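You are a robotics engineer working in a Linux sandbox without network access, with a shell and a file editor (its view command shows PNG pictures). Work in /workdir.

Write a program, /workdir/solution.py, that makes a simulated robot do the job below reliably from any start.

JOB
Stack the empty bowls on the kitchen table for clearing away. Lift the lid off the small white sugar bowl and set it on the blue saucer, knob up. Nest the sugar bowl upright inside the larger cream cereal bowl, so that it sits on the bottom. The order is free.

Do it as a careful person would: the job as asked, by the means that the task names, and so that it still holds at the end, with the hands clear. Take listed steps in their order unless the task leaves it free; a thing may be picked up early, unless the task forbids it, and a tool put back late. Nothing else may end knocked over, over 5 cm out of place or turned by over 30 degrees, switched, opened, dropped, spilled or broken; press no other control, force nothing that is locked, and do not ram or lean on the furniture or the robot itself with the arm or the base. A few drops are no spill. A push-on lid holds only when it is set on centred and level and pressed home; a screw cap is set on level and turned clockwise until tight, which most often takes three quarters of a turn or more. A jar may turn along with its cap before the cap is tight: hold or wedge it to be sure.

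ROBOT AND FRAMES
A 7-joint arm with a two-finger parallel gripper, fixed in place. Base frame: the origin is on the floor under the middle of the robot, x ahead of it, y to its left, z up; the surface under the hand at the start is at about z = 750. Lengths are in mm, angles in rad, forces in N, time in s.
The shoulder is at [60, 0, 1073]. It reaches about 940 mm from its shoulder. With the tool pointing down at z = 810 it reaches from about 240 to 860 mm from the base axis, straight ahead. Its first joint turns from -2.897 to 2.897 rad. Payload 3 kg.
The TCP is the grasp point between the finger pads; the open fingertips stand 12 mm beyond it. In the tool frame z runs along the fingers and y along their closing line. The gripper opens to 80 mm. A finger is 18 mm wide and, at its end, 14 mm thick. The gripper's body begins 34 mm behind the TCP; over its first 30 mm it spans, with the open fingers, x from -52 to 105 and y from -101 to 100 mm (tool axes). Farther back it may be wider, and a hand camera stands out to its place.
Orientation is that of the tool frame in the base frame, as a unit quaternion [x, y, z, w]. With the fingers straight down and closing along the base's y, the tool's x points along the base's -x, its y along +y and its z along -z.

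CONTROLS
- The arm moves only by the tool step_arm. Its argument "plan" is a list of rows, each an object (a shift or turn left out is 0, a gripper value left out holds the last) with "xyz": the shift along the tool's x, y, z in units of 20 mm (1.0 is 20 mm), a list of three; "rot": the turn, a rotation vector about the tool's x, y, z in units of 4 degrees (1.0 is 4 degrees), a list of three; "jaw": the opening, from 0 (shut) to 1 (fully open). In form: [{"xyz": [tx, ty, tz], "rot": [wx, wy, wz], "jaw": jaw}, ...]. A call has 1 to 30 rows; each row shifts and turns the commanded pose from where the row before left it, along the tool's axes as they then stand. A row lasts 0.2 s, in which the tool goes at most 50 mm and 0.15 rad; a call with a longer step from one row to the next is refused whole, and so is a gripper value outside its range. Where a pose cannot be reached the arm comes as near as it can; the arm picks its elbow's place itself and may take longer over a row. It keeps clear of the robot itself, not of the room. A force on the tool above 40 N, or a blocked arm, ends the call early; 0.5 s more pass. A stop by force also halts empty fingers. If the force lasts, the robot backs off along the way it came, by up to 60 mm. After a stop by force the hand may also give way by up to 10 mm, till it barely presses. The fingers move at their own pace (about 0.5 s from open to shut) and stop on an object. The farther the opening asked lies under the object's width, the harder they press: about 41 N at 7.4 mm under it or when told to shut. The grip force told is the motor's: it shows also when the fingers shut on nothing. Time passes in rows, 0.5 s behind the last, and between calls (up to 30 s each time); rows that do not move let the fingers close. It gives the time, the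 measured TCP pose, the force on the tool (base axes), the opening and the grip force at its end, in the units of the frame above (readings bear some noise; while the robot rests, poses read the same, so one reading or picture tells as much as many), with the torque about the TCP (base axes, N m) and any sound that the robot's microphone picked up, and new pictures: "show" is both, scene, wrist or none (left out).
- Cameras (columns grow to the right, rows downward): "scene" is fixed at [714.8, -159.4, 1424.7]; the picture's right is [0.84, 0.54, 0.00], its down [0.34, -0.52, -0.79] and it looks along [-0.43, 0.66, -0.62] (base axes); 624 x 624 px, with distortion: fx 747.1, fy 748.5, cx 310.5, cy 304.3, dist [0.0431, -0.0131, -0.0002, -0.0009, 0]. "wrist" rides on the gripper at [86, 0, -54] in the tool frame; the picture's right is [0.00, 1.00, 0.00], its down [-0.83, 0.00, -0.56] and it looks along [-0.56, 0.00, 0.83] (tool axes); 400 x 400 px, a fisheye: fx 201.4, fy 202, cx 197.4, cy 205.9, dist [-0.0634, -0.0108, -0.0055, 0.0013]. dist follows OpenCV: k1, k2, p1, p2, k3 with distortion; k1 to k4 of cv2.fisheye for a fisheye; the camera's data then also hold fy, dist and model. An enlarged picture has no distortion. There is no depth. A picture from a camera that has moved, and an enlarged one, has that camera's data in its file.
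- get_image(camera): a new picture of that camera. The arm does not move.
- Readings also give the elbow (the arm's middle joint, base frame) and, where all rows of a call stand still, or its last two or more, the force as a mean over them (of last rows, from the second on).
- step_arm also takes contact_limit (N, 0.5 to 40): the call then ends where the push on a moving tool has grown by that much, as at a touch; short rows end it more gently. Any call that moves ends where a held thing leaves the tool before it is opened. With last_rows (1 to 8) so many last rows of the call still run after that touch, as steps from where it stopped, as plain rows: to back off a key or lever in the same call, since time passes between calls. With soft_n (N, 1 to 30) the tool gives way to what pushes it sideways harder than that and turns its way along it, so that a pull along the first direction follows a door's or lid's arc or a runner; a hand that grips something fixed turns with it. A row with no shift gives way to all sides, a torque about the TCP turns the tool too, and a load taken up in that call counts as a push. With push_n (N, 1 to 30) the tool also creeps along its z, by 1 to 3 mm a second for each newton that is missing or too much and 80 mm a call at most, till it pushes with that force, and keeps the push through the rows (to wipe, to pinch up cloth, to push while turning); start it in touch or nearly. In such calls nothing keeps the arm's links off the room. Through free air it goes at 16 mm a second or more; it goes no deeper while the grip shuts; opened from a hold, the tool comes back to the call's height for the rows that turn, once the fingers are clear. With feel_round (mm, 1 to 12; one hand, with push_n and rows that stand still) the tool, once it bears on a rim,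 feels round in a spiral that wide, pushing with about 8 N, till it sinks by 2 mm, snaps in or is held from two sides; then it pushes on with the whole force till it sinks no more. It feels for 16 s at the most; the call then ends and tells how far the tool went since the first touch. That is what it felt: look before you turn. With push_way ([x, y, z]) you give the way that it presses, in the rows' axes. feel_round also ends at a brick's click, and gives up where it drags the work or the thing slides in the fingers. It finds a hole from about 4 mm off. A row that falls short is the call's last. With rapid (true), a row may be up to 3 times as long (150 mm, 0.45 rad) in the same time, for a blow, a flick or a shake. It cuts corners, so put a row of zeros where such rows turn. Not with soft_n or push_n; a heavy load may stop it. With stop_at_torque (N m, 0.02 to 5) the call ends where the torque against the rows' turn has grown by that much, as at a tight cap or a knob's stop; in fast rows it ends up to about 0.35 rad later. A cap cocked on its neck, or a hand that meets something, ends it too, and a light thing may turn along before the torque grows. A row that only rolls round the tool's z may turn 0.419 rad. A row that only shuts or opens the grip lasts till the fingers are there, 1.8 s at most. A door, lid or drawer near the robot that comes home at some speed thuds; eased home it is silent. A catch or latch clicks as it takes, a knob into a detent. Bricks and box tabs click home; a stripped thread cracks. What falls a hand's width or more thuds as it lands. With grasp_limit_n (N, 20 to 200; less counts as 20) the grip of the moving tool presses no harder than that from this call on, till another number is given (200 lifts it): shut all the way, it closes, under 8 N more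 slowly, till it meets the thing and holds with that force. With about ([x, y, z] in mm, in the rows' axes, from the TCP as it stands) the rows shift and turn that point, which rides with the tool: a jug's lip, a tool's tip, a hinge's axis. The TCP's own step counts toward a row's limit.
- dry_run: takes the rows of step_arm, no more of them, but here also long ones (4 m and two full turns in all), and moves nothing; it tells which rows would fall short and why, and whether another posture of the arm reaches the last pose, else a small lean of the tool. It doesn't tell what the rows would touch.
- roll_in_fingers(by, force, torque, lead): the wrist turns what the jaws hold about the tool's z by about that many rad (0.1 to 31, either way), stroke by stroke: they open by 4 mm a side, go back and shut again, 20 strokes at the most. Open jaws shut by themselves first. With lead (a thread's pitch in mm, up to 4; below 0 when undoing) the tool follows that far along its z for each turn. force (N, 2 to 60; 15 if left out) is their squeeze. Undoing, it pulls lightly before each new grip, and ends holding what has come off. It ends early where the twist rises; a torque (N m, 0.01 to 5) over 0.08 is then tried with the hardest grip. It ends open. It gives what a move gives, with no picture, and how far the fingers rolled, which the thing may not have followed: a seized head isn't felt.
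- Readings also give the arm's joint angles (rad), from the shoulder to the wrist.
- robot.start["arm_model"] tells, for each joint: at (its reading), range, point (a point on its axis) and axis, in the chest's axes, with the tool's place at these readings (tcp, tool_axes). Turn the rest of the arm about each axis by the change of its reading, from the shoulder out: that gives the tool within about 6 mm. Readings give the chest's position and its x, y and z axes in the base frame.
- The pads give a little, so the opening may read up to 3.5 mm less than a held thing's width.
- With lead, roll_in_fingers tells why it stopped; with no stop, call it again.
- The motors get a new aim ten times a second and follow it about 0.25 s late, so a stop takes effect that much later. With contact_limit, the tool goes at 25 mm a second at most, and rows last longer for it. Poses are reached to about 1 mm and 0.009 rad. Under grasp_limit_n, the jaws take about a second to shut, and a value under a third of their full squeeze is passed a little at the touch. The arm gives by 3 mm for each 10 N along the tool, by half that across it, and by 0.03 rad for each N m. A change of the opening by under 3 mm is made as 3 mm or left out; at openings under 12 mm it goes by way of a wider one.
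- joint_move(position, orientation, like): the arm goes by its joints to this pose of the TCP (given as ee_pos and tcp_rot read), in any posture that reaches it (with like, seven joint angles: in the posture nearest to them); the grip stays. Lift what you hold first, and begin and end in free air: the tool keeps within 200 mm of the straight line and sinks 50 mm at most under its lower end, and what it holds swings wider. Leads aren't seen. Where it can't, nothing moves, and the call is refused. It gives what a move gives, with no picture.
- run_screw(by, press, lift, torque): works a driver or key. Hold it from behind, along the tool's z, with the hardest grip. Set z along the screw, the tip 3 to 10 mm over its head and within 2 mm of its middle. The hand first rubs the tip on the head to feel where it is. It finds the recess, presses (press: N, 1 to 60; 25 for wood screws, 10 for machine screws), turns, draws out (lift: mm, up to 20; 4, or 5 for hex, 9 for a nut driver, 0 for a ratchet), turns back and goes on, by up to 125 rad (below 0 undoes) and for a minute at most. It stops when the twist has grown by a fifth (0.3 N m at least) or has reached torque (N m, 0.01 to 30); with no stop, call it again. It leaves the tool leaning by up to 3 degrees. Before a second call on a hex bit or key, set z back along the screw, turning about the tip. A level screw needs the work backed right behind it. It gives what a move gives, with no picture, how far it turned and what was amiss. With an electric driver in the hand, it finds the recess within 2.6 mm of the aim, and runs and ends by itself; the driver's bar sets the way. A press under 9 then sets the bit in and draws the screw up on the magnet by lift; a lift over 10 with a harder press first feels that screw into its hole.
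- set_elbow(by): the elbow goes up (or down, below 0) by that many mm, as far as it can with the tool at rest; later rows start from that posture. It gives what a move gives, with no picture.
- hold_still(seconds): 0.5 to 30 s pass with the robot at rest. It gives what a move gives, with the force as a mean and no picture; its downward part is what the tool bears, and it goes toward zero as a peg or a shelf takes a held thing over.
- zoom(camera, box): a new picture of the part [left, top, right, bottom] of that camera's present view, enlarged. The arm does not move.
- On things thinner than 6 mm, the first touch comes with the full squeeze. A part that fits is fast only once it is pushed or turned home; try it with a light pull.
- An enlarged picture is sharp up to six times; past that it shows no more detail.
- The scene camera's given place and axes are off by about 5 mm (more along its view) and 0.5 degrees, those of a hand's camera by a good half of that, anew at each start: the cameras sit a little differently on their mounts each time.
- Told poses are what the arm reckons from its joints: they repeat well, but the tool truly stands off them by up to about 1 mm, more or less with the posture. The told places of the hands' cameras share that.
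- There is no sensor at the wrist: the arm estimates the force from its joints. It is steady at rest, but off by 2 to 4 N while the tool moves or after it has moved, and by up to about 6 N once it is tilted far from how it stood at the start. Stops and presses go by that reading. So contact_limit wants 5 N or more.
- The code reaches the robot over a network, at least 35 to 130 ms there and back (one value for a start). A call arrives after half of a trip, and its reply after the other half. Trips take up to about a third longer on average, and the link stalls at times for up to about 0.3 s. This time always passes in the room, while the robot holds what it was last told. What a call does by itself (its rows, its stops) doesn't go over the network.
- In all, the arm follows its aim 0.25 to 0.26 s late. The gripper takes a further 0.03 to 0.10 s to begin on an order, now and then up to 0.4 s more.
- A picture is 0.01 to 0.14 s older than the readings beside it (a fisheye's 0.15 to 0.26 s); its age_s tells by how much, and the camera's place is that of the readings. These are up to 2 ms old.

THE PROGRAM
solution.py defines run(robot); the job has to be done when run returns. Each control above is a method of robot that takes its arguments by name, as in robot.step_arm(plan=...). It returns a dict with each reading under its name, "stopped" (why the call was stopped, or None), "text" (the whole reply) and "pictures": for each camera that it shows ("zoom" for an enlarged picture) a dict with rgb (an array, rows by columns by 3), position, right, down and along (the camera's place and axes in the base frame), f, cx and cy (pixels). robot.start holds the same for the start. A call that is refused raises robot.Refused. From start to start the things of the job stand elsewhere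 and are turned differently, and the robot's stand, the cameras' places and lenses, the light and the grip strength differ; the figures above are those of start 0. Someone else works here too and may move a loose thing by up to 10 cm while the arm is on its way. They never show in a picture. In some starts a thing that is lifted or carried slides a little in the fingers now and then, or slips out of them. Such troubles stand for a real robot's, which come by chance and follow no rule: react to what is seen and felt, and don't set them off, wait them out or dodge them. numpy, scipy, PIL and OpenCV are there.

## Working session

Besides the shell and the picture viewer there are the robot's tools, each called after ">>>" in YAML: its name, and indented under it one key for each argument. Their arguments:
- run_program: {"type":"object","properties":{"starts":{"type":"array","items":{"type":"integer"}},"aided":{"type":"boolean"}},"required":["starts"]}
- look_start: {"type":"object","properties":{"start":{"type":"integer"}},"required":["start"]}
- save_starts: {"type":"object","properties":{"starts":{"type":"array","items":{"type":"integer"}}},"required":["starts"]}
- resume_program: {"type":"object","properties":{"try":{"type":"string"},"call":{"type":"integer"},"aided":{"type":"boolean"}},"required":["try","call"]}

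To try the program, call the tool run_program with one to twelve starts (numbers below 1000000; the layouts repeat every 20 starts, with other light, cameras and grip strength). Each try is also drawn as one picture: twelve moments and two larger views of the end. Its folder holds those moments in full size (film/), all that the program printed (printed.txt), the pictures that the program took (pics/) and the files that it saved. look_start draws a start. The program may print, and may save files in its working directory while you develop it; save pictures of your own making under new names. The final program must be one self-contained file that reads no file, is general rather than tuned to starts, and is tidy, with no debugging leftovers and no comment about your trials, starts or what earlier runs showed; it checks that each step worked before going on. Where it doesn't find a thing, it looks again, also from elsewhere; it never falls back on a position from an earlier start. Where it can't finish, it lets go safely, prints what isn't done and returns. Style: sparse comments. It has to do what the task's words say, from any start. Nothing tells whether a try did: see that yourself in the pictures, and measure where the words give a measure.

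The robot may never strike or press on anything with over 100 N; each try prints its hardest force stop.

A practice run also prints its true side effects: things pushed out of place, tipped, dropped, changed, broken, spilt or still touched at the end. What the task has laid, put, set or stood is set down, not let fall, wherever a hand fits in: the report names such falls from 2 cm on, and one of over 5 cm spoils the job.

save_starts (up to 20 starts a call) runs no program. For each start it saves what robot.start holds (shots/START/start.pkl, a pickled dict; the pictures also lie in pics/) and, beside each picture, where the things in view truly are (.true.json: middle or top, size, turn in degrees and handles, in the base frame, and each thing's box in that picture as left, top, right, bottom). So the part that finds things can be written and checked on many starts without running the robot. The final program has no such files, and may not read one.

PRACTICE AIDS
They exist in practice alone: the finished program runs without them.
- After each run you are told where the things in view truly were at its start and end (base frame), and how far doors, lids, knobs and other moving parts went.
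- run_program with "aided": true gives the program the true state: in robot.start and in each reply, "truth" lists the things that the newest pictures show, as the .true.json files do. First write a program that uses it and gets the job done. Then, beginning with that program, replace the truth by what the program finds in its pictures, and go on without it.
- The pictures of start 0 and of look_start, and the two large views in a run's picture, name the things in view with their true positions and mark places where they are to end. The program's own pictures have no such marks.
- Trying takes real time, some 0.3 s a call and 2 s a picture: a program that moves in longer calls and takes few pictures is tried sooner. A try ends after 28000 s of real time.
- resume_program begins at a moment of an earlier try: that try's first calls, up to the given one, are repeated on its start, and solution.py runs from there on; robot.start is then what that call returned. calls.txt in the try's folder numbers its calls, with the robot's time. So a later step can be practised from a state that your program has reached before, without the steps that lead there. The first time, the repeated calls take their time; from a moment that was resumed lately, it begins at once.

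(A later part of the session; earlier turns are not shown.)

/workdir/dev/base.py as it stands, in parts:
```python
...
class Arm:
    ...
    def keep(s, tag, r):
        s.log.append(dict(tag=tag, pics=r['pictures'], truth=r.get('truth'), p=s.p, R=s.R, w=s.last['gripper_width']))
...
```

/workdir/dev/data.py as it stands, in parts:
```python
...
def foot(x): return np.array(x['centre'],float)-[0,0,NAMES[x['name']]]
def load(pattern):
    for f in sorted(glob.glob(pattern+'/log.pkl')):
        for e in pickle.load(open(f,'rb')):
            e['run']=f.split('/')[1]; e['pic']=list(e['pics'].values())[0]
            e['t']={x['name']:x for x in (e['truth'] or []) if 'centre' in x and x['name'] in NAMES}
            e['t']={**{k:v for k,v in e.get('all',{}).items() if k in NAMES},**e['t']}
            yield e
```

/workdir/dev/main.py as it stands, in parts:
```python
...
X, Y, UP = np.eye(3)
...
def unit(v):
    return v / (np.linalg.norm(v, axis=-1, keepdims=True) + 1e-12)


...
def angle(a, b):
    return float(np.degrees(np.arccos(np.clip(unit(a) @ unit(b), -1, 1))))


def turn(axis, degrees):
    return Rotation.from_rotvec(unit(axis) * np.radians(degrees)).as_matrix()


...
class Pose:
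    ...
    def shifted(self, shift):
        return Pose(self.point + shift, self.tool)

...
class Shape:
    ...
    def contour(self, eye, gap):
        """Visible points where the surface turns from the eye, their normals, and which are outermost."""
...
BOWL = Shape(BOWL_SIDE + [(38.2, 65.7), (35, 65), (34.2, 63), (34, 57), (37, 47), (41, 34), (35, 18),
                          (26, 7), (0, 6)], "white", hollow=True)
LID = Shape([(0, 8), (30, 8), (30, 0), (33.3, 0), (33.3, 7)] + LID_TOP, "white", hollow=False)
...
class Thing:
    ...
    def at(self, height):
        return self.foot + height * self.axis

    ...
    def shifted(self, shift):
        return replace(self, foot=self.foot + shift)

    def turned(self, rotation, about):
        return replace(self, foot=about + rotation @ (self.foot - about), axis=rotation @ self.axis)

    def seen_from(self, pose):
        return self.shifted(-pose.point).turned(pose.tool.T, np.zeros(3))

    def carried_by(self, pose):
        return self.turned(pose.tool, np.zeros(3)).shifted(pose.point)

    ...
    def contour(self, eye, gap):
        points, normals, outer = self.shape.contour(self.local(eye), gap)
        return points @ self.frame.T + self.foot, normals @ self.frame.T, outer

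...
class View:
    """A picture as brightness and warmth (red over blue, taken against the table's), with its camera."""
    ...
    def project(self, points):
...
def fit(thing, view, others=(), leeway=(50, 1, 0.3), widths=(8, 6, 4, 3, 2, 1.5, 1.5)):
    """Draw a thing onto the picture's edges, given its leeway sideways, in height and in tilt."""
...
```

View /workdir/runs/010_start60/film.png

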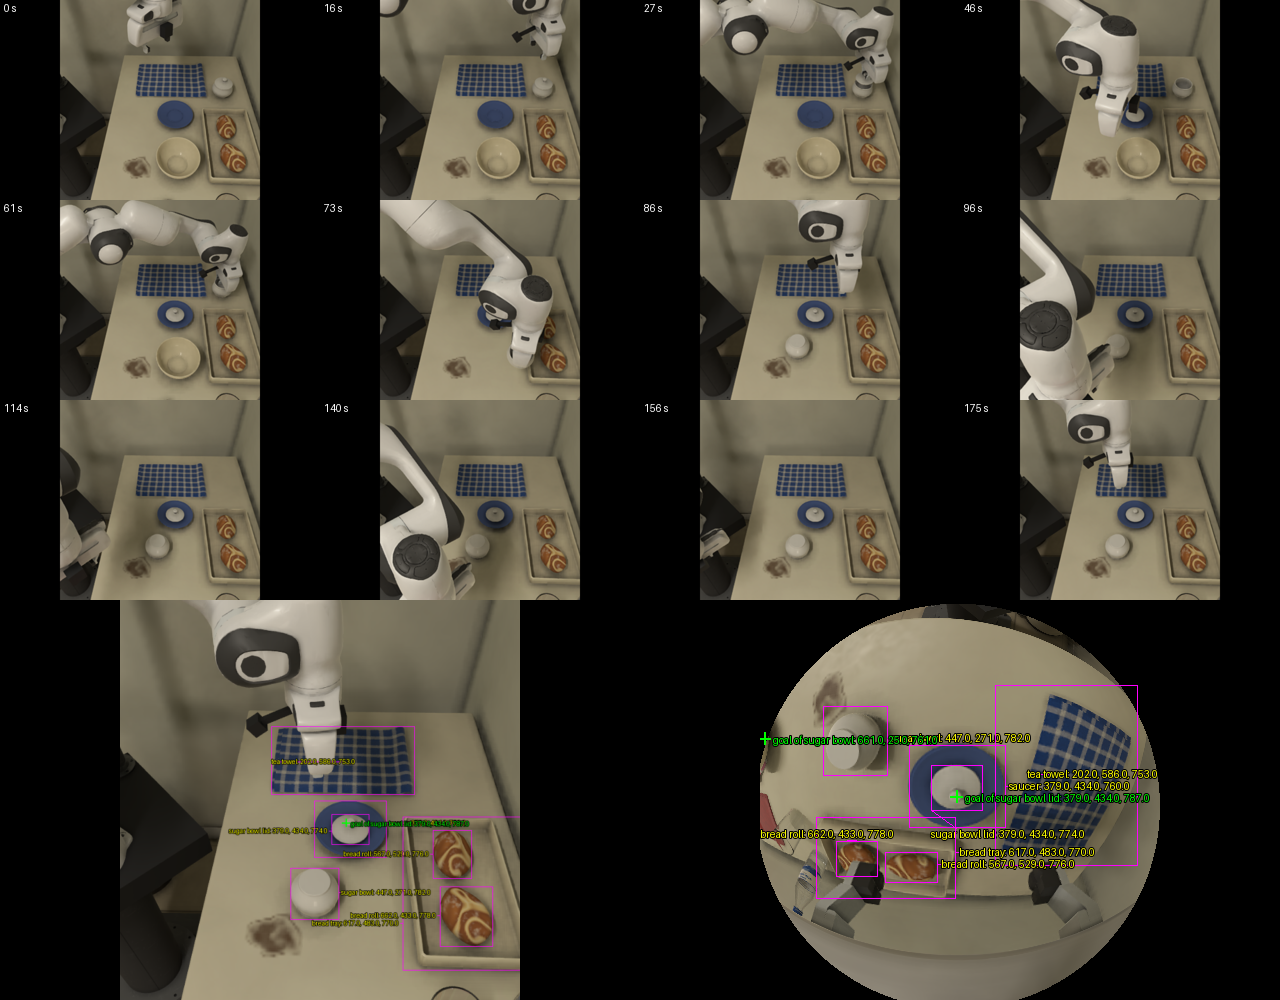

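```bash
cd /workdir; cat > dev/pics.py <<'E'
import sys,pickle,numpy as np,cv2
ims=[]; size=int(sys.argv[1]); ncol=int(sys.argv[2])
for a in sys.argv[3:]:
    d,idx=a.split(':'); K=pickle.load(open(f'runs/{d}/keep.pkl','rb'))
    for i in idx.split(','):
        p=list(K[int(i)]['reading']['pictures'].values())[0]
        im=cv2.resize(np.ascontiguousarray(p['rgb'][...,::-1]),(size,size),interpolation=cv2.INTER_CUBIC)
        cv2.putText(im,f'{d[-7:]} #{i}',(4,16),0,0.5,(0,255,255),1); ims.append(im)
while len(ims)%ncol: ims.append(np.zeros_like(ims[0]))
cv2.imwrite('/tmp/m.png',np.vstack([np.hstack(ims[i:i+ncol]) for i in range(0,len(ims),ncol)]))
E
python3 dev/pics.py 400 4 010_start60:14,15,16,17 010_start63:14,15,16,17; grep -A1 -n "look #1[4-7]" runs/010_start63/notes.txt | cut -c1-120;  grep -n "follow\|jaw" runs/010_start77/notes.txt | sed -n '17,34p' | cut -c1-170
```

```text
54:look #14 () mounts 5 [ 2.4  3.2 -2.4]
55-jaw (0,) w 5.6 f 36.4 F [0.2, 0.6, 0.8]
--
57:look #15 () mounts 5 [ 2.4  3.2 -2.4]
58-look held BOWL foot [739.6 226.7 796.8] tilt 1.3 sc 0.91 rel [-12.5  44.4  48. ]
--
60:look #16 () mounts 5 [ 2.4  3.2 -2.4]
61-look held BOWL foot [386.6 -98.  831.8] tilt 0.4 sc 1.00 rel [-12.3  43.5  47.6]
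--
64:look #17 () mounts 5 [ 2.4  3.2 -2.4]
65-look held BOWL foot [387.4 -97.4 786.2] tilt 0.3 sc 0.99 rel [-12.1  43.5  48.1]
43:follow [279. 347. 930.] twist 0 lean 0 err [-0.9  1.   1.5] w 80.0 F [-0.5, 0.6, 0.8] t 51.1 
46:follow [353. 690. 930.] twist 0 lean 0 err [ 1.1 -0.6  0.9] w 80.0 F [0.5, 1.3, -2.0] t 53.8 
50:follow [420. 776. 859.] twist 9 lean 25 err [-0.1  0.4 -1.1] w 27.6 F [-2.2, 1.4, -1.0] t 58.2 
53:follow [426. 768. 804.] twist 9 lean 26 err [-0.   0.6  0.6] w 27.6 F [-2.8, -0.5, -0.3] t 63.0 
55:jaw (0,) w 6.5 f 27.7 F [-3.2, -0.1, -0.1]
56:follow [426. 768. 853.] twist 9 lean 26 err [ 0.2 -0.6  0.5] w 0.0 F [-2.3, 0.8, -0.7] t 65.8 stopped in row 5: the held thing left the tool; the commanded pose is 
57:jaw (11.0,) w 11.0 f 0.1 F [-2.2, 0.9, -0.8]
58:follow [423. 770. 883.] twist 9 lean 26 err [0.1 0.3 0.6] w 11.0 F [-2.2, -0.7, -0.7] t 68.1 
60:follow [279. 347. 930.] twist 0 lean 0 err [ 0.2 -0.5 -0.7] w 79.6 F [0.7, 0.5, -1.4] t 71.0 
63:follow [353. 690. 930.] twist 0 lean 0 err [ 0.3 -0.  -0.7] w 79.6 F [-1.1, -1.2, 0.3] t 73.9 
66:follow [397. 670. 930.] twist 0 lean 0 err [-0.9  0.3  0.3] w 79.6 F [-1.2, -0.8, -0.6] t 76.5 
70:follow [411. 764. 859.] twist 5 lean 20 err [ 1.2 -0.3  0.1] w 28.3 F [-3.4, 0.2, -0.3] t 80.6 
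73:follow [402. 768. 804.] twist 6 lean 20 err [0.6 1.1 0.6] w 28.3 F [-0.2, -2.0, 0.5] t 85.3 
75:jaw (0,) w 6.5 f 27.5 F [-0.9, -2.5, 0.2]
76:follow [402. 769. 853.] twist 5 lean 20 err [-0.6  0.   1.1] w 0.0 F [-1.6, -0.3, -1.7] t 88.4 stopped in row 5: the held thing left the tool; the commanded pose is 
77:jaw (11.0,) w 11.0 f 0.0 F [-1.5, -0.4, -1.7]
78:follow [406. 767. 884.] twist 5 lean 20 err [-0.3 -0.1  0.1] w 11.0 F [-0.8, -1.2, -0.6] t 90.7 
80:follow [279. 346. 930.] twist 0 lean 0 err [ 1.3 -0.1 -0.2] w 79.6 F [-0.5, 1.3, -2.4] t 93.8 
```

View /tmp/m.png

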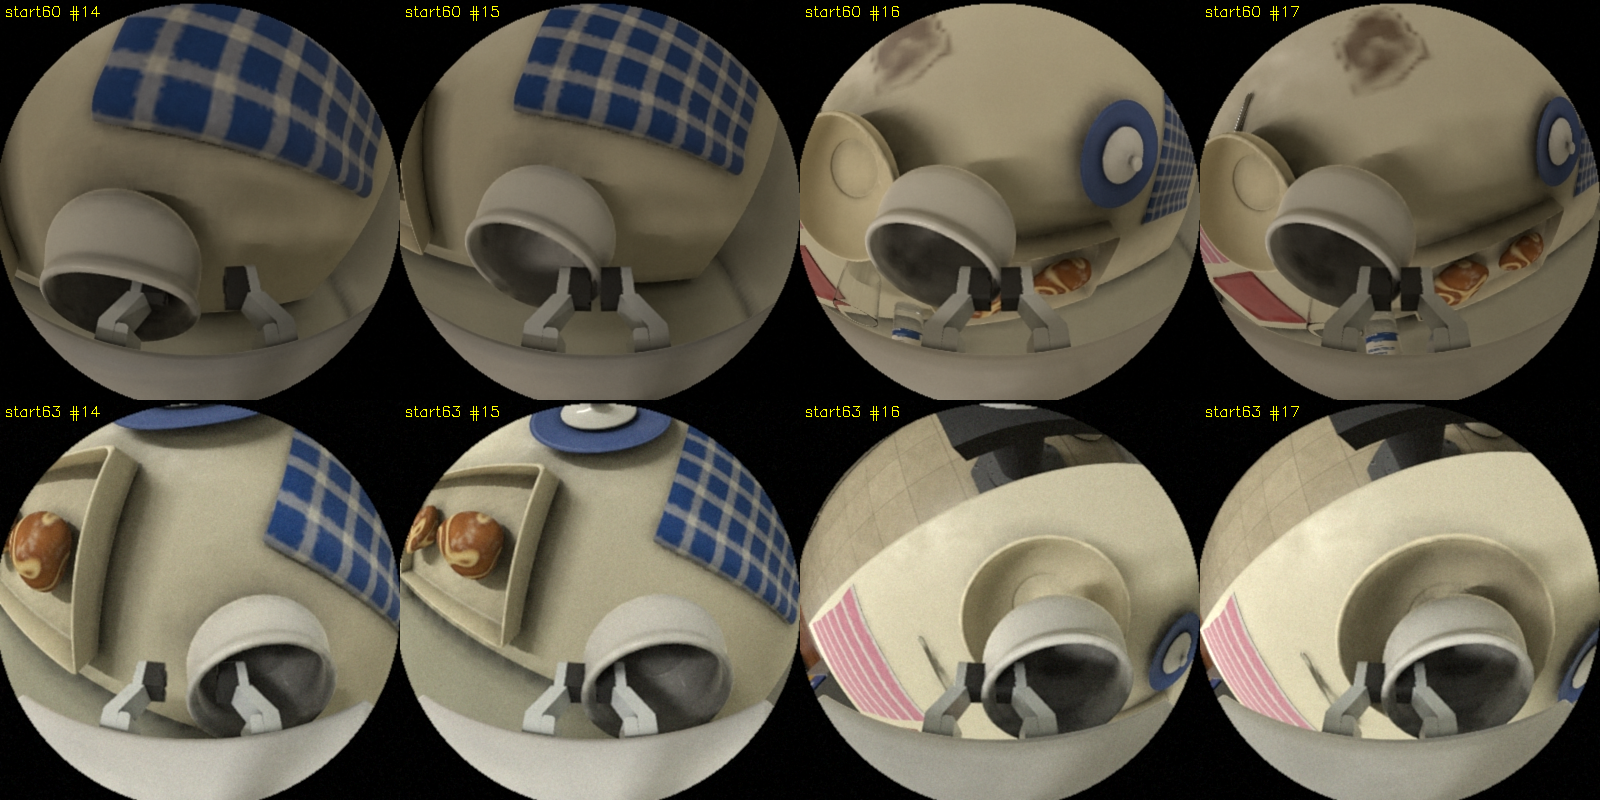

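```bash
cd /workdir; cat > dev/rp.py <<'E'
import sys,pickle,numpy as np,cv2; sys.path.insert(0,'/workdir/dev')
from main import *
def getview(d,i):
    K=pickle.load(open(f'/workdir/runs/{d}/keep.pkl','rb')); k=K[i]
    pic=list(k['reading']['pictures'].values())[0]
    v=View(pic,k['reading'],np.median(k['mounts'],0) if k['mounts'] else np.zeros(3)); v.rgb=pic['rgb']; return v
def draw(v,things,size=600):
    z=size/v.rgb.shape[0]; im=cv2.resize(np.ascontiguousarray(v.rgb[...,::-1]),(size,size),interpolation=cv2.INTER_CUBIC)
    for t,c in zip(things,[(0,255,0),(0,0,255),(255,0,0),(0,255,255)]):
        for u in v.project(t.contour(v.eye,3.0)[0]): cv2.circle(im,tuple(int(x) for x in (u+.5)*z),1,c,-1)
    return im
E
cat > /tmp/t7.py <<'E'
import sys; sys.path.insert(0,'/workdir/dev')
from rp import *; import time
np.set_printoptions(precision=1,suppress=True)
v0=getview('010_start60',14); held=Thing(BOWL,np.array([431.1,686.5,749.4]),UP).seen_from(v0.hand); ims=[]
for i in (15,16,18):
    v=getview('010_start60',i); h=v.hand; th=held.carried_by(h); F=[]; t0=time.time()
    for slide in (0,9,18):
        for ax,a in [(0,0),(0,15),(0,-15),(1,15),(1,-15),(1,30),(1,-30)]:
            g=th.shifted(slide*h.tool[:,2]).turned(turn(h.tool[:,ax],a),h.point)
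            f=fit(g,v,(),(6,6,12),(7,5,4,3,2,1.5,1)); F.append((f,slide,ax,a))
    F.sort(key=lambda x:-x[0].score); print(time.time()-t0)
    for f,*k in F[:8]:
        r=f.seen_from(h); side=np.sign(held.foot[1]); rim=r.top-38*side*unit(Y-(Y@r.axis)*r.axis)
        print(i,k,f'{f.score:.2f}',f.foot,'tilt',round(angle(f.axis,UP)),'rim',rim,'axis',r.axis*57)
    ims.append(draw(v,[F[0][0]],500))
print(held.axis*57); cv2.imwrite('/tmp/m.png',np.hstack(ims))
E
python3 /tmp/t7.py
```

```text
0.7807786464691162
15 [18, 1, -15] 0.97 [411.7 695.3 776.2] tilt 14 rim [-0.   2.1  4.2] axis [ -0.5  -4.9 -56.8]
15 [18, 0, 0] 0.96 [411.7 694.8 776. ] tilt 14 rim [-0.1  2.2  4.5] axis [ -1.   -4.6 -56.8]
15 [9, 0, -15] 0.96 [411.1 695.3 776.4] tilt 14 rim [0.1 2.1 3.8] axis [ -0.7  -5.3 -56.8]
15 [18, 0, -15] 0.95 [411.2 695.2 775.9] tilt 14 rim [-0.2  2.   4.3] axis [ -0.9  -5.2 -56.8]
15 [0, 0, -15] 0.80 [403.7 694.6 785.1] tilt 24 rim [-2.5 -1.1 -7.5] axis [ -5.7 -13.8 -55. ]
15 [9, 1, 15] 0.65 [414.3 677.4 784. ] tilt 17 rim [-2.5  8.8  7.7] axis [-17.    9.5 -53.6]
15 [9, 0, 0] 0.60 [416.1 680.8 782.5] tilt 12 rim [-0.6  9.1  8.1] axis [-11.5   9.9 -54.9]
15 [18, 1, 15] 0.57 [413.1 676.  782.8] tilt 20 rim [-3.2  8.6  9.3] axis [-19.2   9.1 -52.9]
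0.6631326675415039
16 [9, 0, -15] 0.95 [525.6 298.7 809.8] tilt 15 rim [0.1 2.1 4.2] axis [ -1.1  -5.5 -56.7]
16 [18, 0, -15] 0.95 [525.6 298.8 809.2] tilt 15 rim [-0.3  2.   4.8] axis [ -1.3  -5.6 -56.7]
16 [18, 0, 0] 0.86 [527.  294.8 808.2] tilt 10 rim [-1.5  5.1  9. ] axis [ -3.9   0.4 -56.9]
16 [9, 1, 30] 0.66 [522.  272.2 830.8] tilt 31 rim [-4.3 13.2  6.1] axis [-27.7  17.5 -46.6]
16 [9, 0, 0] 0.62 [533.1 292.  819.5] tilt 3 rim [3.2 8.2 1.7] axis [  2.7   7.1 -56.5]
16 [0, 1, 30] 0.60 [519.6 273.8 836.2] tilt 25 rim [-2.2 10.  -7. ] axis [-24.   10.6 -50.6]
16 [18, 1, 15] 0.58 [528.1 283.  814.9] tilt 10 rim [ 1.   9.9 11.2] axis [ -9.   12.7 -54.8]
16 [9, 1, 15] 0.54 [525.3 277.5 826.4] tilt 15 rim [ 1.5 10.4  1.5] axis [-14.5  13.5 -53.5]
0.684335470199585
18 [18, 0, -15] 0.94 [620.  136.7 808.5] tilt 15 rim [-0.8  2.1  4.4] axis [ -1.3  -5.7 -56.7]
18 [9, 0, -15] 0.89 [619.6 137.5 809.8] tilt 16 rim [-0.1  2.6  3. ] axis [ -0.8  -6.3 -56.6]
18 [0, 1, 15] 0.66 [612.1 114.3 833.2] tilt 13 rim [ 4.1  8.6 -8.4] axis [-12.2  12.2 -54.3]
18 [18, 1, 15] 0.62 [613.3 120.1 814.7] tilt 19 rim [-6.4  6.5  9.3] axis [-18.6   8.4 -53.2]
18 [18, 0, 0] 0.62 [627.2 126.6 812.2] tilt 4 rim [-1.5  3.7  6.1] axis [  0.6   5.3 -56.7]
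18 [9, 1, 30] 0.62 [610.9 112.7 829.4] tilt 18 rim [ 1.   8.1 -2.3] axis [-17.3  13.3 -52.6]
18 [9, 1, 15] 0.58 [613.1 115.9 825.4] tilt 15 rim [-0.4  6.9 -1.2] axis [-14.9  10.6 -54. ]
18 [0, 1, -30] 0.55 [659.  126.1 842.7] tilt 36 rim [  3.4   0.9 -10.8] axis [ 33.6   9.6 -45. ]
[ -0.2   9.2 -56.3]
```

View /tmp/m.png

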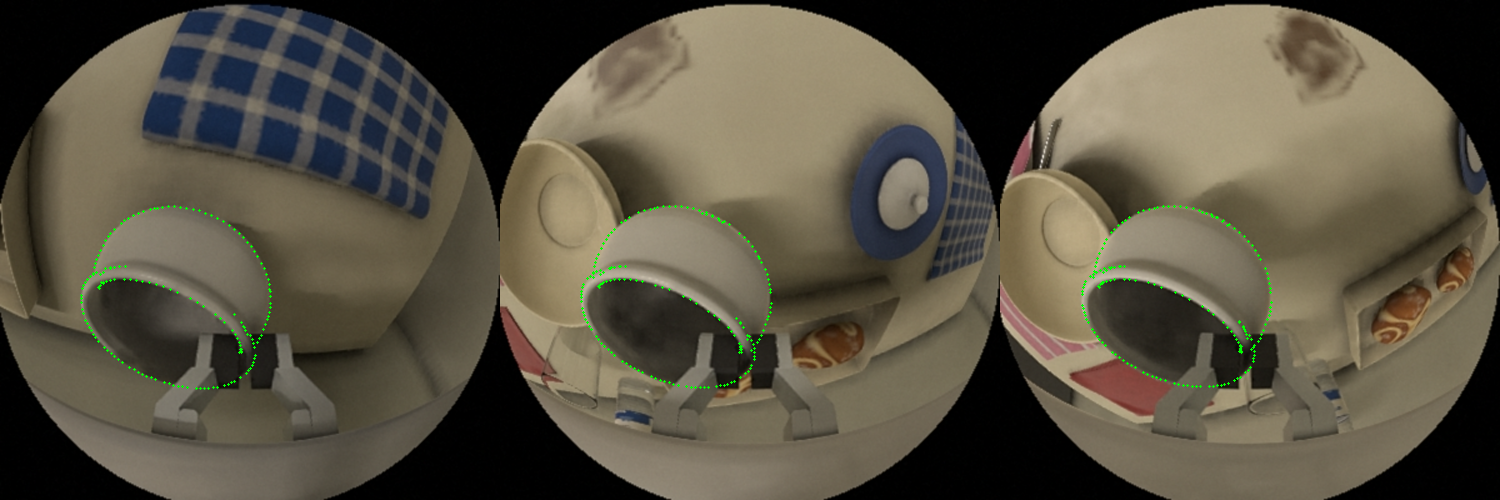

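```bash
cd /workdir; cat > /tmp/t8.py <<'E'
import sys; sys.path.insert(0,'/workdir/dev')
from rp import *; from data import foot, load
from collections import defaultdict
np.set_printoptions(precision=1,suppress=True,floatmode='fixed',sign=' ')
M=pickle.load(open('/tmp/mounts.pkl','rb')); R=defaultdict(list)
def view(e): return View(e['pic'],dict(ee_pos=e['p'],tcp_rot=Rotation.from_matrix(e['R']).as_quat(),gripper_width=e['w']),M[e['run']])
def old(th,v):
    h=v.hand; fits=[fit(th.turned(turn(h.tool[:,1],a),h.point),v,(),(5,5,10),(5,4,3,2,1.5,1)) for a in (0,-12,12,-25,25)]
    return max(fits,key=lambda t:t.score-0.003*angle(t.axis,th.axis))
def single(th,v,lee=(5,5,10)): return fit(th,v,(),lee,(5,4,3,2,1.5,1))
def new(th,v,lee=(3,3,4)):
    h=v.hand; best=single(th,v,lee); F=[]
    for slide in (0,9,18):
        for ax,a in [(0,0),(0,15),(0,-15),(1,20),(1,-20)]:
            F.append(fit(th.shifted(slide*h.tool[:,2]).turned(turn(h.tool[:,ax],a),h.point),v,(),(6,6,12),(7,5,4,3,2,1.5,1)))
    b=max(F,key=lambda t:t.score); R['gain'].append([b.score-best.score,0,0,0,0])
    return b if b.score>best.score+0.08 else best
S={}
for e in load('runs/00[45]*'):
    g=e['tag']
    if g not in('atlid','atbowl','lidup','lidover','lidlow','bowlup','bowlover','bowllow'): continue
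    name,sh=('sugar bowl lid',LID) if 'lid' in g else ('sugar bowl',BOWL); v=view(e); x=e['t'][name]
    for k,f in (('old',old),('single',single),('new',new)):
        if g.startswith('at'): S[k]=Thing(sh,foot(x)+[1,-.5,0],UP).seen_from(v.hand); continue
        t=f(S[k].carried_by(v.hand),v); S[k]=t.seen_from(v.hand)
        R[g+' '+k].append([*(t.at(x['centre'][2]-foot(x)[2])-x['centre']),angle(t.axis,UP)-x['tilt'],t.score])
for k,a in R.items():
    a=np.array(a); print(f'{k:16s} mean',a[:,:4].mean(0),'sd',a[:,:4].std(0),'max',np.abs(a[:,:4]).max(0),'score %.2f %.2f'%(a[:,4].min(),np.median(a[:,4])))
print(np.sort(np.array(R['gain'])[:,0])[-12:]*100)
E
python3 /tmp/t8.py
```

```text
lidup old        mean [ 1.0  0.2 -0.5  0.8] sd [ 0.6  0.8  0.6  0.8] max [ 2.5  1.7  1.8  2.4] score 0.89 0.93
lidup single     mean [ 1.0  0.4 -0.7  0.6] sd [ 0.6  0.7  0.6  0.7] max [ 2.3  1.8  1.8  1.9] score 0.89 0.92
gain             mean [ 0.0  0.0  0.0  0.0] sd [ 0.0  0.0  0.0  0.0] max [ 0.3  0.0  0.0  0.0] score 0.00 0.00
lidup new        mean [ 0.9  0.2 -0.5  0.1] sd [ 0.6  0.6  0.6  0.6] max [ 2.1  1.8  1.6  1.0] score 0.89 0.93
lidover old      mean [ 0.6  0.2 -0.5  1.8] sd [ 0.7  0.7  0.5  1.5] max [ 1.9  1.7  1.2  5.4] score 0.79 0.90
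lidover single   mean [ 0.6  0.3 -0.4  1.4] sd [ 0.6  0.7  0.4  0.9] max [ 1.6  1.7  1.2  3.9] score 0.79 0.89
lidover new      mean [ 0.6  0.3 -0.5  0.7] sd [ 0.6  0.7  0.5  0.6] max [ 1.5  1.7  1.1  2.0] score 0.79 0.89
lidlow old       mean [ 0.2  0.1  0.0  1.0] sd [ 0.6  0.6  0.6  1.3] max [ 1.3  1.2  1.1  4.9] score 0.87 0.95
lidlow single    mean [ 0.3  0.2 -0.0  1.1] sd [ 0.5  0.6  0.5  0.7] max [ 1.4  1.1  1.2  2.4] score 0.85 0.95
lidlow new       mean [ 0.3  0.2 -0.0  0.9] sd [ 0.5  0.6  0.5  0.7] max [ 1.3  1.2  1.2  2.0] score 0.86 0.95
bowlup old       mean [ 0.1 -0.0 -1.2  0.4] sd [ 0.9  0.6  0.7  0.9] max [ 2.8  1.1  2.7  3.5] score 0.79 0.93
bowlup single    mean [ 0.1  0.0 -1.2  0.2] sd [ 0.9  0.6  0.7  0.7] max [ 2.8  1.1  2.4  1.4] score 0.79 0.93
bowlup new       mean [ 0.4 -0.0 -1.4  0.1] sd [ 1.0  0.6  0.6  0.8] max [ 3.0  1.3  2.7  2.4] score 0.77 0.92
bowlover old     mean [ 0.4 -0.0 -0.7  0.5] sd [ 0.9  0.8  0.8  3.1] max [  2.5   1.8   2.6  13.4] score 0.77 0.88
bowlover single  mean [ 0.1  0.1 -0.9 -0.2] sd [ 0.8  0.6  0.7  0.7] max [ 1.7  1.4  3.1  2.0] score 0.75 0.88
bowlover new     mean [ 0.4  0.0 -0.8  0.2] sd [ 1.0  0.8  0.5  1.4] max [ 3.0  1.7  1.5  4.0] score 0.75 0.89
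bowllow old      mean [ 0.2 -0.0 -0.4  0.1] sd [ 0.7  0.8  0.7  1.6] max [ 1.5  1.8  2.0  6.1] score 0.80 0.90
bowllow single   mean [ 0.0  0.1 -0.6 -0.1] sd [ 0.7  0.7  0.7  1.0] max [ 1.5  1.8  2.0  2.4] score 0.80 0.86
bowllow new      mean [ 0.2  0.1 -0.6  0.2] sd [ 0.9  0.6  0.6  1.2] max [ 3.0  1.4  2.0  3.3] score 0.78 0.88
[  5.0   5.2   5.8   6.5   7.4   9.0   9.4  10.8  12.7  14.0  16.4  26.3]
```

```bash
cd /workdir && wc dev/main.py && cat dev/main.py | sed -n 1,420p
```

```text
  833  4415 37952 dev/main.py
"""Set the sugar bowl's lid on the saucer and nest the sugar bowl in the cereal bowl."""
from dataclasses import dataclass, replace

import cv2
import numpy as np
from scipy.spatial.transform import Rotation

X, Y, UP = np.eye(3)
SHOULDER = np.array([60.0, 0.0, 1073.0])
TABLE = 750.0
CLUTTER = TABLE + 56
CARRY = TABLE + 82


# ---------------------------------------------------------------- geometry

def unit(v):
    return v / (np.linalg.norm(v, axis=-1, keepdims=True) + 1e-12)


def flat(v):
    return v * [1, 1, 0]


def at_height(v, z):
    return flat(v) + z * UP


def apart(a, b):
    return float(np.linalg.norm(flat(a - b)))


def angle(a, b):
    return float(np.degrees(np.arccos(np.clip(unit(a) @ unit(b), -1, 1))))


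def turn(axis, degrees):
    return Rotation.from_rotvec(unit(axis) * np.radians(degrees)).as_matrix()


def align(a, b):
    return turn(np.cross(a, b), angle(a, b))


def outward(point):
    return unit(flat(point - SHOULDER))


def ring(count):
    a = np.linspace(0, 2 * np.pi, count, endpoint=False)
    return np.c_[np.cos(a), np.sin(a), np.zeros(count)]


def lattice(xs, ys, zs):
    return np.stack(np.meshgrid(xs, ys, zs), -1).reshape(-1, 3)


def square(half, step):
    s = np.arange(-half, half + 1e-6, step)
    return lattice(s, s, [0.0])


def ramp(x, zero, one):
    return np.clip((x - zero) / (one - zero), 0, 1)


@dataclass(frozen=True)
class Pose:
    point: np.ndarray
    tool: np.ndarray

    @staticmethod
    def of(reading):
        return Pose(np.array(reading["ee_pos"], float), Rotation.from_quat(reading["tcp_rot"]).as_matrix())

    def shifted(self, shift):
        return Pose(self.point + shift, self.tool)

    def place(self, points):
        return points @ self.tool.T + self.point

    def turn_to(self, other):
        return Rotation.from_matrix(self.tool.T @ other.tool).as_rotvec(degrees=True)


# ---------------------------------------------------------------- crockery

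class Shape:
    """A turned piece of crockery: its half section (radius, height), its glaze, and whether it is a cavity."""

    def __init__(self, section, glaze, hollow=None):
        p = np.array(section, float)
        self.glaze, self.hollow = glaze, hollow
        self.radius, self.height = p.max(0)
        self.starts, self.spans = p[:-1], np.diff(p, axis=0)
        self.normals = unit(self.spans)[:, ::-1] * [1, -1]
        solid = np.zeros((2 * int(self.height) + 8, 2 * int(self.radius) + 8), np.uint8)
        cv2.fillPoly(solid, [np.rint((p + [0, 1]) * 32).astype(np.int32)], 1, shift=4)
        self.solid = cv2.erode(solid, np.ones((3, 3), np.uint8)) > 0
        area = np.cumsum(np.linalg.norm(self.spans, axis=1) * (p[:-1, 0] + p[1:, 0]))
        at = np.interp(np.linspace(0, area[-1], 202)[1:-1], np.r_[0, area], np.arange(len(p)))
        k, around = at.astype(int), ring(233)[np.arange(200) * 89 % 233]
        self.skin = self.sweep(p[k] + (at - k)[:, None] * self.spans[k], around)
        self.skin_normals = self.sweep(self.normals[k], around)

    @staticmethod
    def sweep(rz, around):
        return rz[..., :1] * around + rz[..., 1:] * UP

    def distance(self, points):
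        rz = np.c_[np.hypot(points[:, 0], points[:, 1]), points[:, 2]][:, None] - self.starts
        along = np.clip(np.sum(rz * self.spans, -1) / np.sum(self.spans ** 2, -1), 0, 1)
        return float(np.linalg.norm(rz - along[..., None] * self.spans, axis=-1).min())

    def crossed(self, points, eye):
        """Whether the line of sight meets the solid in front of each point, and whether behind it."""
        way = unit(eye - points)
        middle = np.sum((UP * self.height / 2 - points) * way, 1, keepdims=True)
        s = middle + np.arange(-1.2 * self.radius, 1.2 * self.radius, 2.0)
        q = points[:, None] + way[:, None] * s[..., None]
        i = np.clip(np.rint(2 * q[..., 2] + 2), 0, self.solid.shape[0] - 1).astype(int)
        j = np.minimum(np.rint(2 * np.hypot(q[..., 0], q[..., 1])), self.solid.shape[1] - 1).astype(int)
        hit = self.solid[i, j]
        return (hit & (s > 0)).any(1), (hit & (s < 0)).any(1)

    def contour(self, eye, gap):
        """Visible points where the surface turns from the eye, their normals, and which are outermost."""
        around = ring(int(2 * np.pi * self.radius / gap))
        corner = self.sweep(self.starts[1:, None], around)
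        before = self.sweep(self.normals[:-1, None], around)
        after = self.sweep(self.normals[1:, None], around)
        a, b = np.sum(before * (eye - corner), -1), np.sum(after * (eye - corner), -1)
        k = a * b < 0
        points = [corner[k]]
        normals = [unit(before[k] * np.abs(b[k])[:, None] + after[k] * np.abs(a[k])[:, None])]
        distance, bearing = np.hypot(eye[0], eye[1]), np.arctan2(eye[1], eye[0])
        for start, span, n in zip(self.starts, self.spans, self.normals):
            c = n @ (start - [0, eye[2]])
            if abs(c) < abs(n[0]) * distance:
                count = max(1, round(np.linalg.norm(span) / gap))
                rz = start + (np.arange(count)[:, None] + 0.5) / count * span
                for side in bearing + np.array([-1, 1]) * np.arccos(c / (n[0] * distance)):
                    out = np.array([np.cos(side), np.sin(side), 0])
                    points.append(self.sweep(rz, out))
                    normals.append(self.sweep(np.tile(n, (count, 1)), out))
        points, normals = np.vstack(points), np.vstack(normals)
        k = np.unique(np.rint(points / gap) @ [1, 1e3, 1e6], return_index=True)[1]
        points, normals = points[k], normals[k]
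        hidden, inner = self.crossed(points + 0.5 * normals, eye)
        return points[~hidden], normals[~hidden], ~inner[~hidden]


BOWL_SIDE = [(0, 0), (28, 0), (28, 5), (31.5, 9), (37, 16), (42, 24), (44.4, 31), (44.8, 37), (42.6, 47),
             (38, 56), (36.7, 59.5), (38, 62), (39.5, 64)]
LID_TOP = [(38.8, 7), (39.8, 9.3), (37.5, 11), (25, 15), (12, 18), (5.5, 19), (4.6, 24), (7.3, 27), (8.9, 30),
           (8.4, 33), (6.5, 36), (0, 36.5)]
LID_SEAT = 58.0
BOWL = Shape(BOWL_SIDE + [(38.2, 65.7), (35, 65), (34.2, 63), (34, 57), (37, 47), (41, 34), (35, 18),
                          (26, 7), (0, 6)], "white", hollow=True)
LID = Shape([(0, 8), (30, 8), (30, 0), (33.3, 0), (33.3, 7)] + LID_TOP, "white", hollow=False)
LIDDED = Shape(BOWL_SIDE + [(r, z + LID_SEAT) for r, z in LID_TOP], "white", hollow=False)
SAUCER = Shape([(0, 0), (35, 0), (36, 4), (55, 9), (73.3, 17), (74.2, 19), (73, 20), (55, 12.5), (34, 7.5),
                (0, 6)], "blue")
CEREAL = Shape([(0, 0), (36, 0), (36, 6), (50, 15), (62, 30), (70, 48), (74.2, 66), (72.8, 67.7), (71.5, 67.7),
                (70.6, 66), (66, 48), (58, 31), (47, 17), (33, 8), (0, 8)], "cream")

# The shapes that each thing may show, each with the height of its foot over the table.
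LOOKS = {"lid": [(LIDDED, 0), (LID, LID_SEAT), (LID, 6)], "sugar bowl": [(BOWL, 0), (BOWL, 8)],
         "saucer": [(SAUCER, 0)], "cereal bowl": [(CEREAL, 0)]}


@dataclass(frozen=True)
class Thing:
    shape: Shape
    foot: np.ndarray
    axis: np.ndarray
    score: float = 0.0

    @property
    def frame(self):
        x = unit(np.cross(Y if abs(self.axis[1]) < 0.9 else X, self.axis))
        return np.stack([x, np.cross(self.axis, x), self.axis], 1)

    @property
    def middle(self):
        return self.at(self.shape.height / 2)

    @property
    def top(self):
        return self.at(self.shape.height)

    def at(self, height):
        return self.foot + height * self.axis

    def local(self, points):
        return (points - self.foot) @ self.frame

    def shifted(self, shift):
        return replace(self, foot=self.foot + shift)

    def turned(self, rotation, about):
        return replace(self, foot=about + rotation @ (self.foot - about), axis=rotation @ self.axis)

    def seen_from(self, pose):
        return self.shifted(-pose.point).turned(pose.tool.T, np.zeros(3))

    def carried_by(self, pose):
        return self.turned(pose.tool, np.zeros(3)).shifted(pose.point)

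    def distance(self, points):
        return self.shape.distance(self.local(points))

    def hides(self, points, eye):
        return self.shape.crossed(self.local(points), self.local(eye))[0]

    def contour(self, eye, gap):
        points, normals, outer = self.shape.contour(self.local(eye), gap)
        return points @ self.frame.T + self.foot, normals @ self.frame.T, outer

    def face(self, eye):
        """Surface points that the eye sees squarely."""
        skin, normals, eye = self.shape.skin, self.shape.skin_normals, self.local(eye)
        k = np.sum(normals * unit(eye - skin), 1) > 0.3
        skin = skin[k][~self.shape.crossed(skin[k] + normals[k], eye)[0]]
        return skin @ self.frame.T + self.foot


# ------------------------------------------------------------------ vision

PAD_OUTLINE = np.array([[8.3, -2.2, 10], [8.3, 9.2, 10], [9.3, 8.2, -5.4], [-7.7, 7.5, -6], [-7.7, -0.9, -5.5]])


class View:
    """A picture as brightness and warmth (red over blue, taken against the table's), with its camera."""

    def __init__(self, picture, reading, mount):
        self.hand, self.gap = Pose.of(reading), reading["gripper_width"] / 2
        self.fisheye = picture.get("model") == "fisheye"
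        self.eye = np.array(picture["position"], float) + self.fisheye * self.hand.tool @ mount
        self.axes = np.array([picture["right"], picture["down"], picture["along"]], float)
        self.focus = np.array([picture["f"], picture.get("fy", picture["f"])])
        self.centre = np.array([picture["cx"], picture["cy"]])
        self.dist = np.array(picture.get("dist", [0] * 5), float)
        rgb = np.asarray(picture["rgb"], np.float32)
        sharp, soft = (np.log(cv2.GaussianBlur(rgb, (0, 0), s) + 6) for s in (0.8, 1.3))
        self.light, warmth = sharp.mean(2), soft[..., 0] - soft[..., 2]
        self.open = np.zeros(warmth.shape, np.float32)
        self.open[3:-3, 3:-3] = 1
        if self.fisheye:
            self.mask_hand()
        warmth = warmth - self.table_warmth(warmth)
        self.tones = np.dstack([self.light / 0.1, warmth / 0.04]).astype(np.float32)
        self.glaze = {"white": ramp(warmth, -0.01, -0.07) * ramp(warmth, -0.36, -0.26),
                      "cream": ramp(warmth, -0.02, 0.04) * ramp(warmth, 0.32, 0.22),
                      "blue": ramp(warmth, -0.25, -0.4)}

    def project(self, points):
        q, k = (points - self.eye) @ self.axes.T, self.dist
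        if self.fisheye:
            r = np.hypot(q[..., 0], q[..., 1]) + 1e-9
            t = np.minimum(np.arctan2(r, q[..., 2]), 1.5)
            scale = t * np.polyval([*k[::-1], 1], t * t) / r
        else:
            depth = np.maximum(q[..., 2], 1)
            r2 = np.minimum((q[..., 0] ** 2 + q[..., 1] ** 2) / depth ** 2, 2)
            scale = np.polyval([k[4], k[1], k[0], 1], r2) / depth
        return q[..., :2] * scale[..., None] * self.focus + self.centre

    def sample(self, layer, points):
        uv = self.project(points).astype(np.float32)
        rows = uv.reshape(-1, 2)
        padded = np.resize(rows, (len(rows) // 256 + 1, 256, 2))
        out = cv2.remap(layer, padded, None, cv2.INTER_LINEAR).reshape(-1, *layer.shape[2:])
        return out[:len(rows)].reshape(uv.shape[:-1] + layer.shape[2:])

    def shows(self, points, others=()):
        seen = self.sample(self.open, points) > 0.99
        for other in others:
            seen &= ~other.hides(points, self.eye)
        return seen

    def pixel(self, point):
        """The size of a pixel at that point, in mm."""
        return float(np.linalg.norm(point - self.eye) / self.focus[0])

    def mask_hand(self):
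        rows, columns = np.indices(self.open.shape)
        self.open[np.hypot(columns - self.centre[0], rows - self.centre[1]) > 0.485 * len(rows)] = 0
        boxes = [((-60, 24), (y, y + 10), (-70, -32)) for y in range(-110, 110, 10)]
        for side in (-1, 1):
            boxes.append(((-11, 11), (side * (self.gap - 2), side * (self.gap + 16)), (-12, 14)))
            boxes.append(((-12, 12), (side * (self.gap + 2), side * (self.gap + 28)), (-36, -10)))
        for box in boxes:
            corners = self.project(self.hand.place(lattice(*box)))
            cv2.fillConvexPoly(self.open, cv2.convexHull(corners.astype(np.int32)), 0)

    def table_warmth(self, warmth):
        top = square(850, 15) + TABLE * UP
        reach = np.hypot(top[:, 0], top[:, 1])
        top = top[(reach > 300) & (reach < 850) & (top[:, 0] > -100)]
        top = top[self.shows(top)]
        if len(top) < 20:
            return float(np.median(warmth[self.open > 0]))
        tones = self.sample(np.dstack([self.light, warmth]), top)
        tones = tones[tones[:, 0] >= np.median(tones[:, 0])]
        mode = np.median(tones, 0)
        for _ in range(5):
            weight = np.exp(-np.sum(((tones - mode) / [0.3, 0.04]) ** 2, 1) / 2) + 1e-12
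            mode = weight @ tones / weight.sum()
        return float(mode[1])

    def edge(self, points, normals, reach):
        """How clearly an edge crosses these normals within reach of the points (0 to 1)."""
        along = np.cross(normals, unit(points - self.eye))
        a, b = (np.linalg.norm(self.sample(self.tones, points + reach * d)
                               - self.sample(self.tones, points - reach * d), axis=-1)
                for d in (normals, along))
        return np.maximum(a - b, 0) / (a + b + 0.7)


def camera_mount(view):
    """How far the hand camera sits from its given place, told by the outlines of the black pads."""
    points, normals = [], []
    for side in (-1, 1):
        pad = view.hand.place((PAD_OUTLINE + view.gap * Y) * [1, side, 1])
        sides = np.diff(pad, axis=0)
        along = pad[:-1] + np.linspace(0.15, 0.85, 7)[:, None, None] * sides
        out = unit(np.cross(sides, view.eye - along))
        points.append(along.reshape(-1, 3))
        normals.append((out * np.sign(np.sum(out * (along - pad.mean(0)), -1, keepdims=True))).reshape(-1, 3))
    points, normals = np.vstack(points), np.vstack(normals)
    light, best = np.exp(view.light), np.zeros(3)
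    for step, count, reach in ((1.0, 10, 1.2), (0.2, 7, 0.5)):
        s = step * np.arange(-count, count + 1)
        shifts = best + lattice(s, s, s)
        spots = points - (shifts @ view.hand.tool.T)[:, None]
        inside, outside = (view.sample(light, spots + d * normals) for d in (-reach, reach))
        contrast = np.tanh(2 * (outside - inside) / (outside + inside + 1e-6)).mean(1)
        best = shifts[contrast.argmax()]
    return best if contrast.max() > 0.3 else None


def table_edge(view, point):
    """The outward normal and offset of a table edge behind the point, where a wall may rise."""
    normals = ring(120)
    normals = normals[normals @ outward(point) > 0]
    reach, along = np.arange(40, 220, 4.0), np.arange(-200, 201, 16.0)
    lines = (at_height(point, TABLE) + normals[:, None, None] * reach[:, None, None]
             + np.cross(UP, normals)[:, None, None] * along[:, None])
    light, seen = view.sample(view.light, lines), view.shows(lines)
    seen = seen[:, 3:] & seen[:, :-3]
    score = (np.tanh((light[:, :-3] - light[:, 3:]) / 0.15) * seen).sum(2) / np.maximum(seen.sum(2), 12)
    i, j = np.unravel_index(score.argmax(), score.shape)
    return (normals[i], normals[i] @ point + reach[j] + 6) if score[i, j] > 0.8 else None


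def trace(thing, view, width, others):
    """Contour points, their normals, and how far along these the picture's edges lie, with weights."""
    pixel = view.pixel(thing.middle)
    points, normals, outer = thing.contour(view.eye, max(3.0, thing.shape.radius / 14))
    k = view.shows(points, others)
    points, normals, outer = points[k], normals[k], outer[k]
    width = max(width, 2 * pixel)
    count = int(np.ceil(3 * width / pixel)) + 5
    s = np.arange(-count, count + 1) * 0.5 * pixel
    line = points[:, None] + normals[:, None] * s[:, None]
    tones, glaze = view.sample(view.tones, line), view.sample(view.glaze[thing.shape.glaze], line)
    step = np.linalg.norm(tones[:, 4:] - tones[:, :-4], axis=-1)
    low, mid, high = step[:, 2:-4], step[:, 3:-3], step[:, 4:-2]
    peak = (mid >= low) & (mid > high) & view.shows(line[:, 5:-5])
    at = s[5:-5] + 0.25 * pixel * (low - high) / np.minimum(low + high - 2 * mid, -1e-6)
    inside, outside = glaze[:, :-10], glaze[:, 10:]
    fitting = 0.15 + 0.85 * inside * np.where(outer[:, None], 1 - 0.6 * outside, 0.7 * outside)
    merit = peak * mid ** 2 / (mid ** 2 + 1.0) * fitting * np.exp(-(s[5:-5] / width) ** 2 / 2)
    rows, best = np.arange(len(points)), merit.argmax(1)
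    return points, normals, np.where(peak[rows, best], at[rows, best], 0), merit[rows, best]


def outline_match(thing, view, others):
    points, normals, outer = thing.contour(view.eye, 3.0)
    k = view.shows(points, others)
    if k.sum() < 12:
        return 0.0
    edge = view.edge(points[k], normals[k], max(1.3, 1.6 * view.pixel(thing.middle)))
    return float(np.average(ramp(edge, 0.05, 0.4), weights=np.where(outer[k], 1, 0.6)) * ramp(k.mean(), 0.1, 0.45))


def surface_match(thing, view, others):
    """Whether the glaze is right, and the shading: dark in the open sugar bowl, even on its lid."""
    face = thing.face(view.eye)
    face = face[view.shows(face, others)]
    if len(face) < 3:
        return 0.0
    match = ramp(view.sample(view.glaze[thing.shape.glaze], face).mean(), 0.1, 0.7)
    if thing.shape.hollow is not None:
        spread = np.ptp(np.percentile(view.sample(view.light, face), [15, 85]))
        match *= 0.55 + 0.45 * (ramp(spread, 0.3, 0.55) if thing.shape.hollow else ramp(spread, 0.7, 0.42))
    return float(match)


def fit(thing, view, others=(), leeway=(50, 1, 0.3), widths=(8, 6, 4, 3, 2, 1.5, 1.5)):
    """Draw a thing onto the picture's edges, given its leeway sideways, in height and in tilt."""
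    stiff = np.diag(1 / np.array([leeway[0], leeway[0], leeway[1], *[np.radians(leeway[2])] * 3]) ** 2)
    gone = np.zeros(6)
    for width in widths:
        points, normals, offset, merit = trace(thing, view, width, others)
        slope = np.c_[normals, np.cross(points - thing.middle, normals)]
        change = np.zeros(6)
        for _ in range(4):
            weight = 0.3 * merit / (1 + ((offset - slope @ change) / (0.4 * width)) ** 2)
            change = np.linalg.solve(slope.T * weight @ slope + stiff, slope.T * weight @ offset - stiff @ gone)
        gone += change
        thing = thing.turned(Rotation.from_rotvec(change[3:]).as_matrix(), thing.middle).shifted(change[:3])
    return replace(thing, score=outline_match(thing, view, others))


def distinct(things, spacing):
    kept = []
    for thing in sorted(things, key=lambda t: -t.score):
        if all(apart(thing.middle, other.middle) > spacing for other in kept):
```

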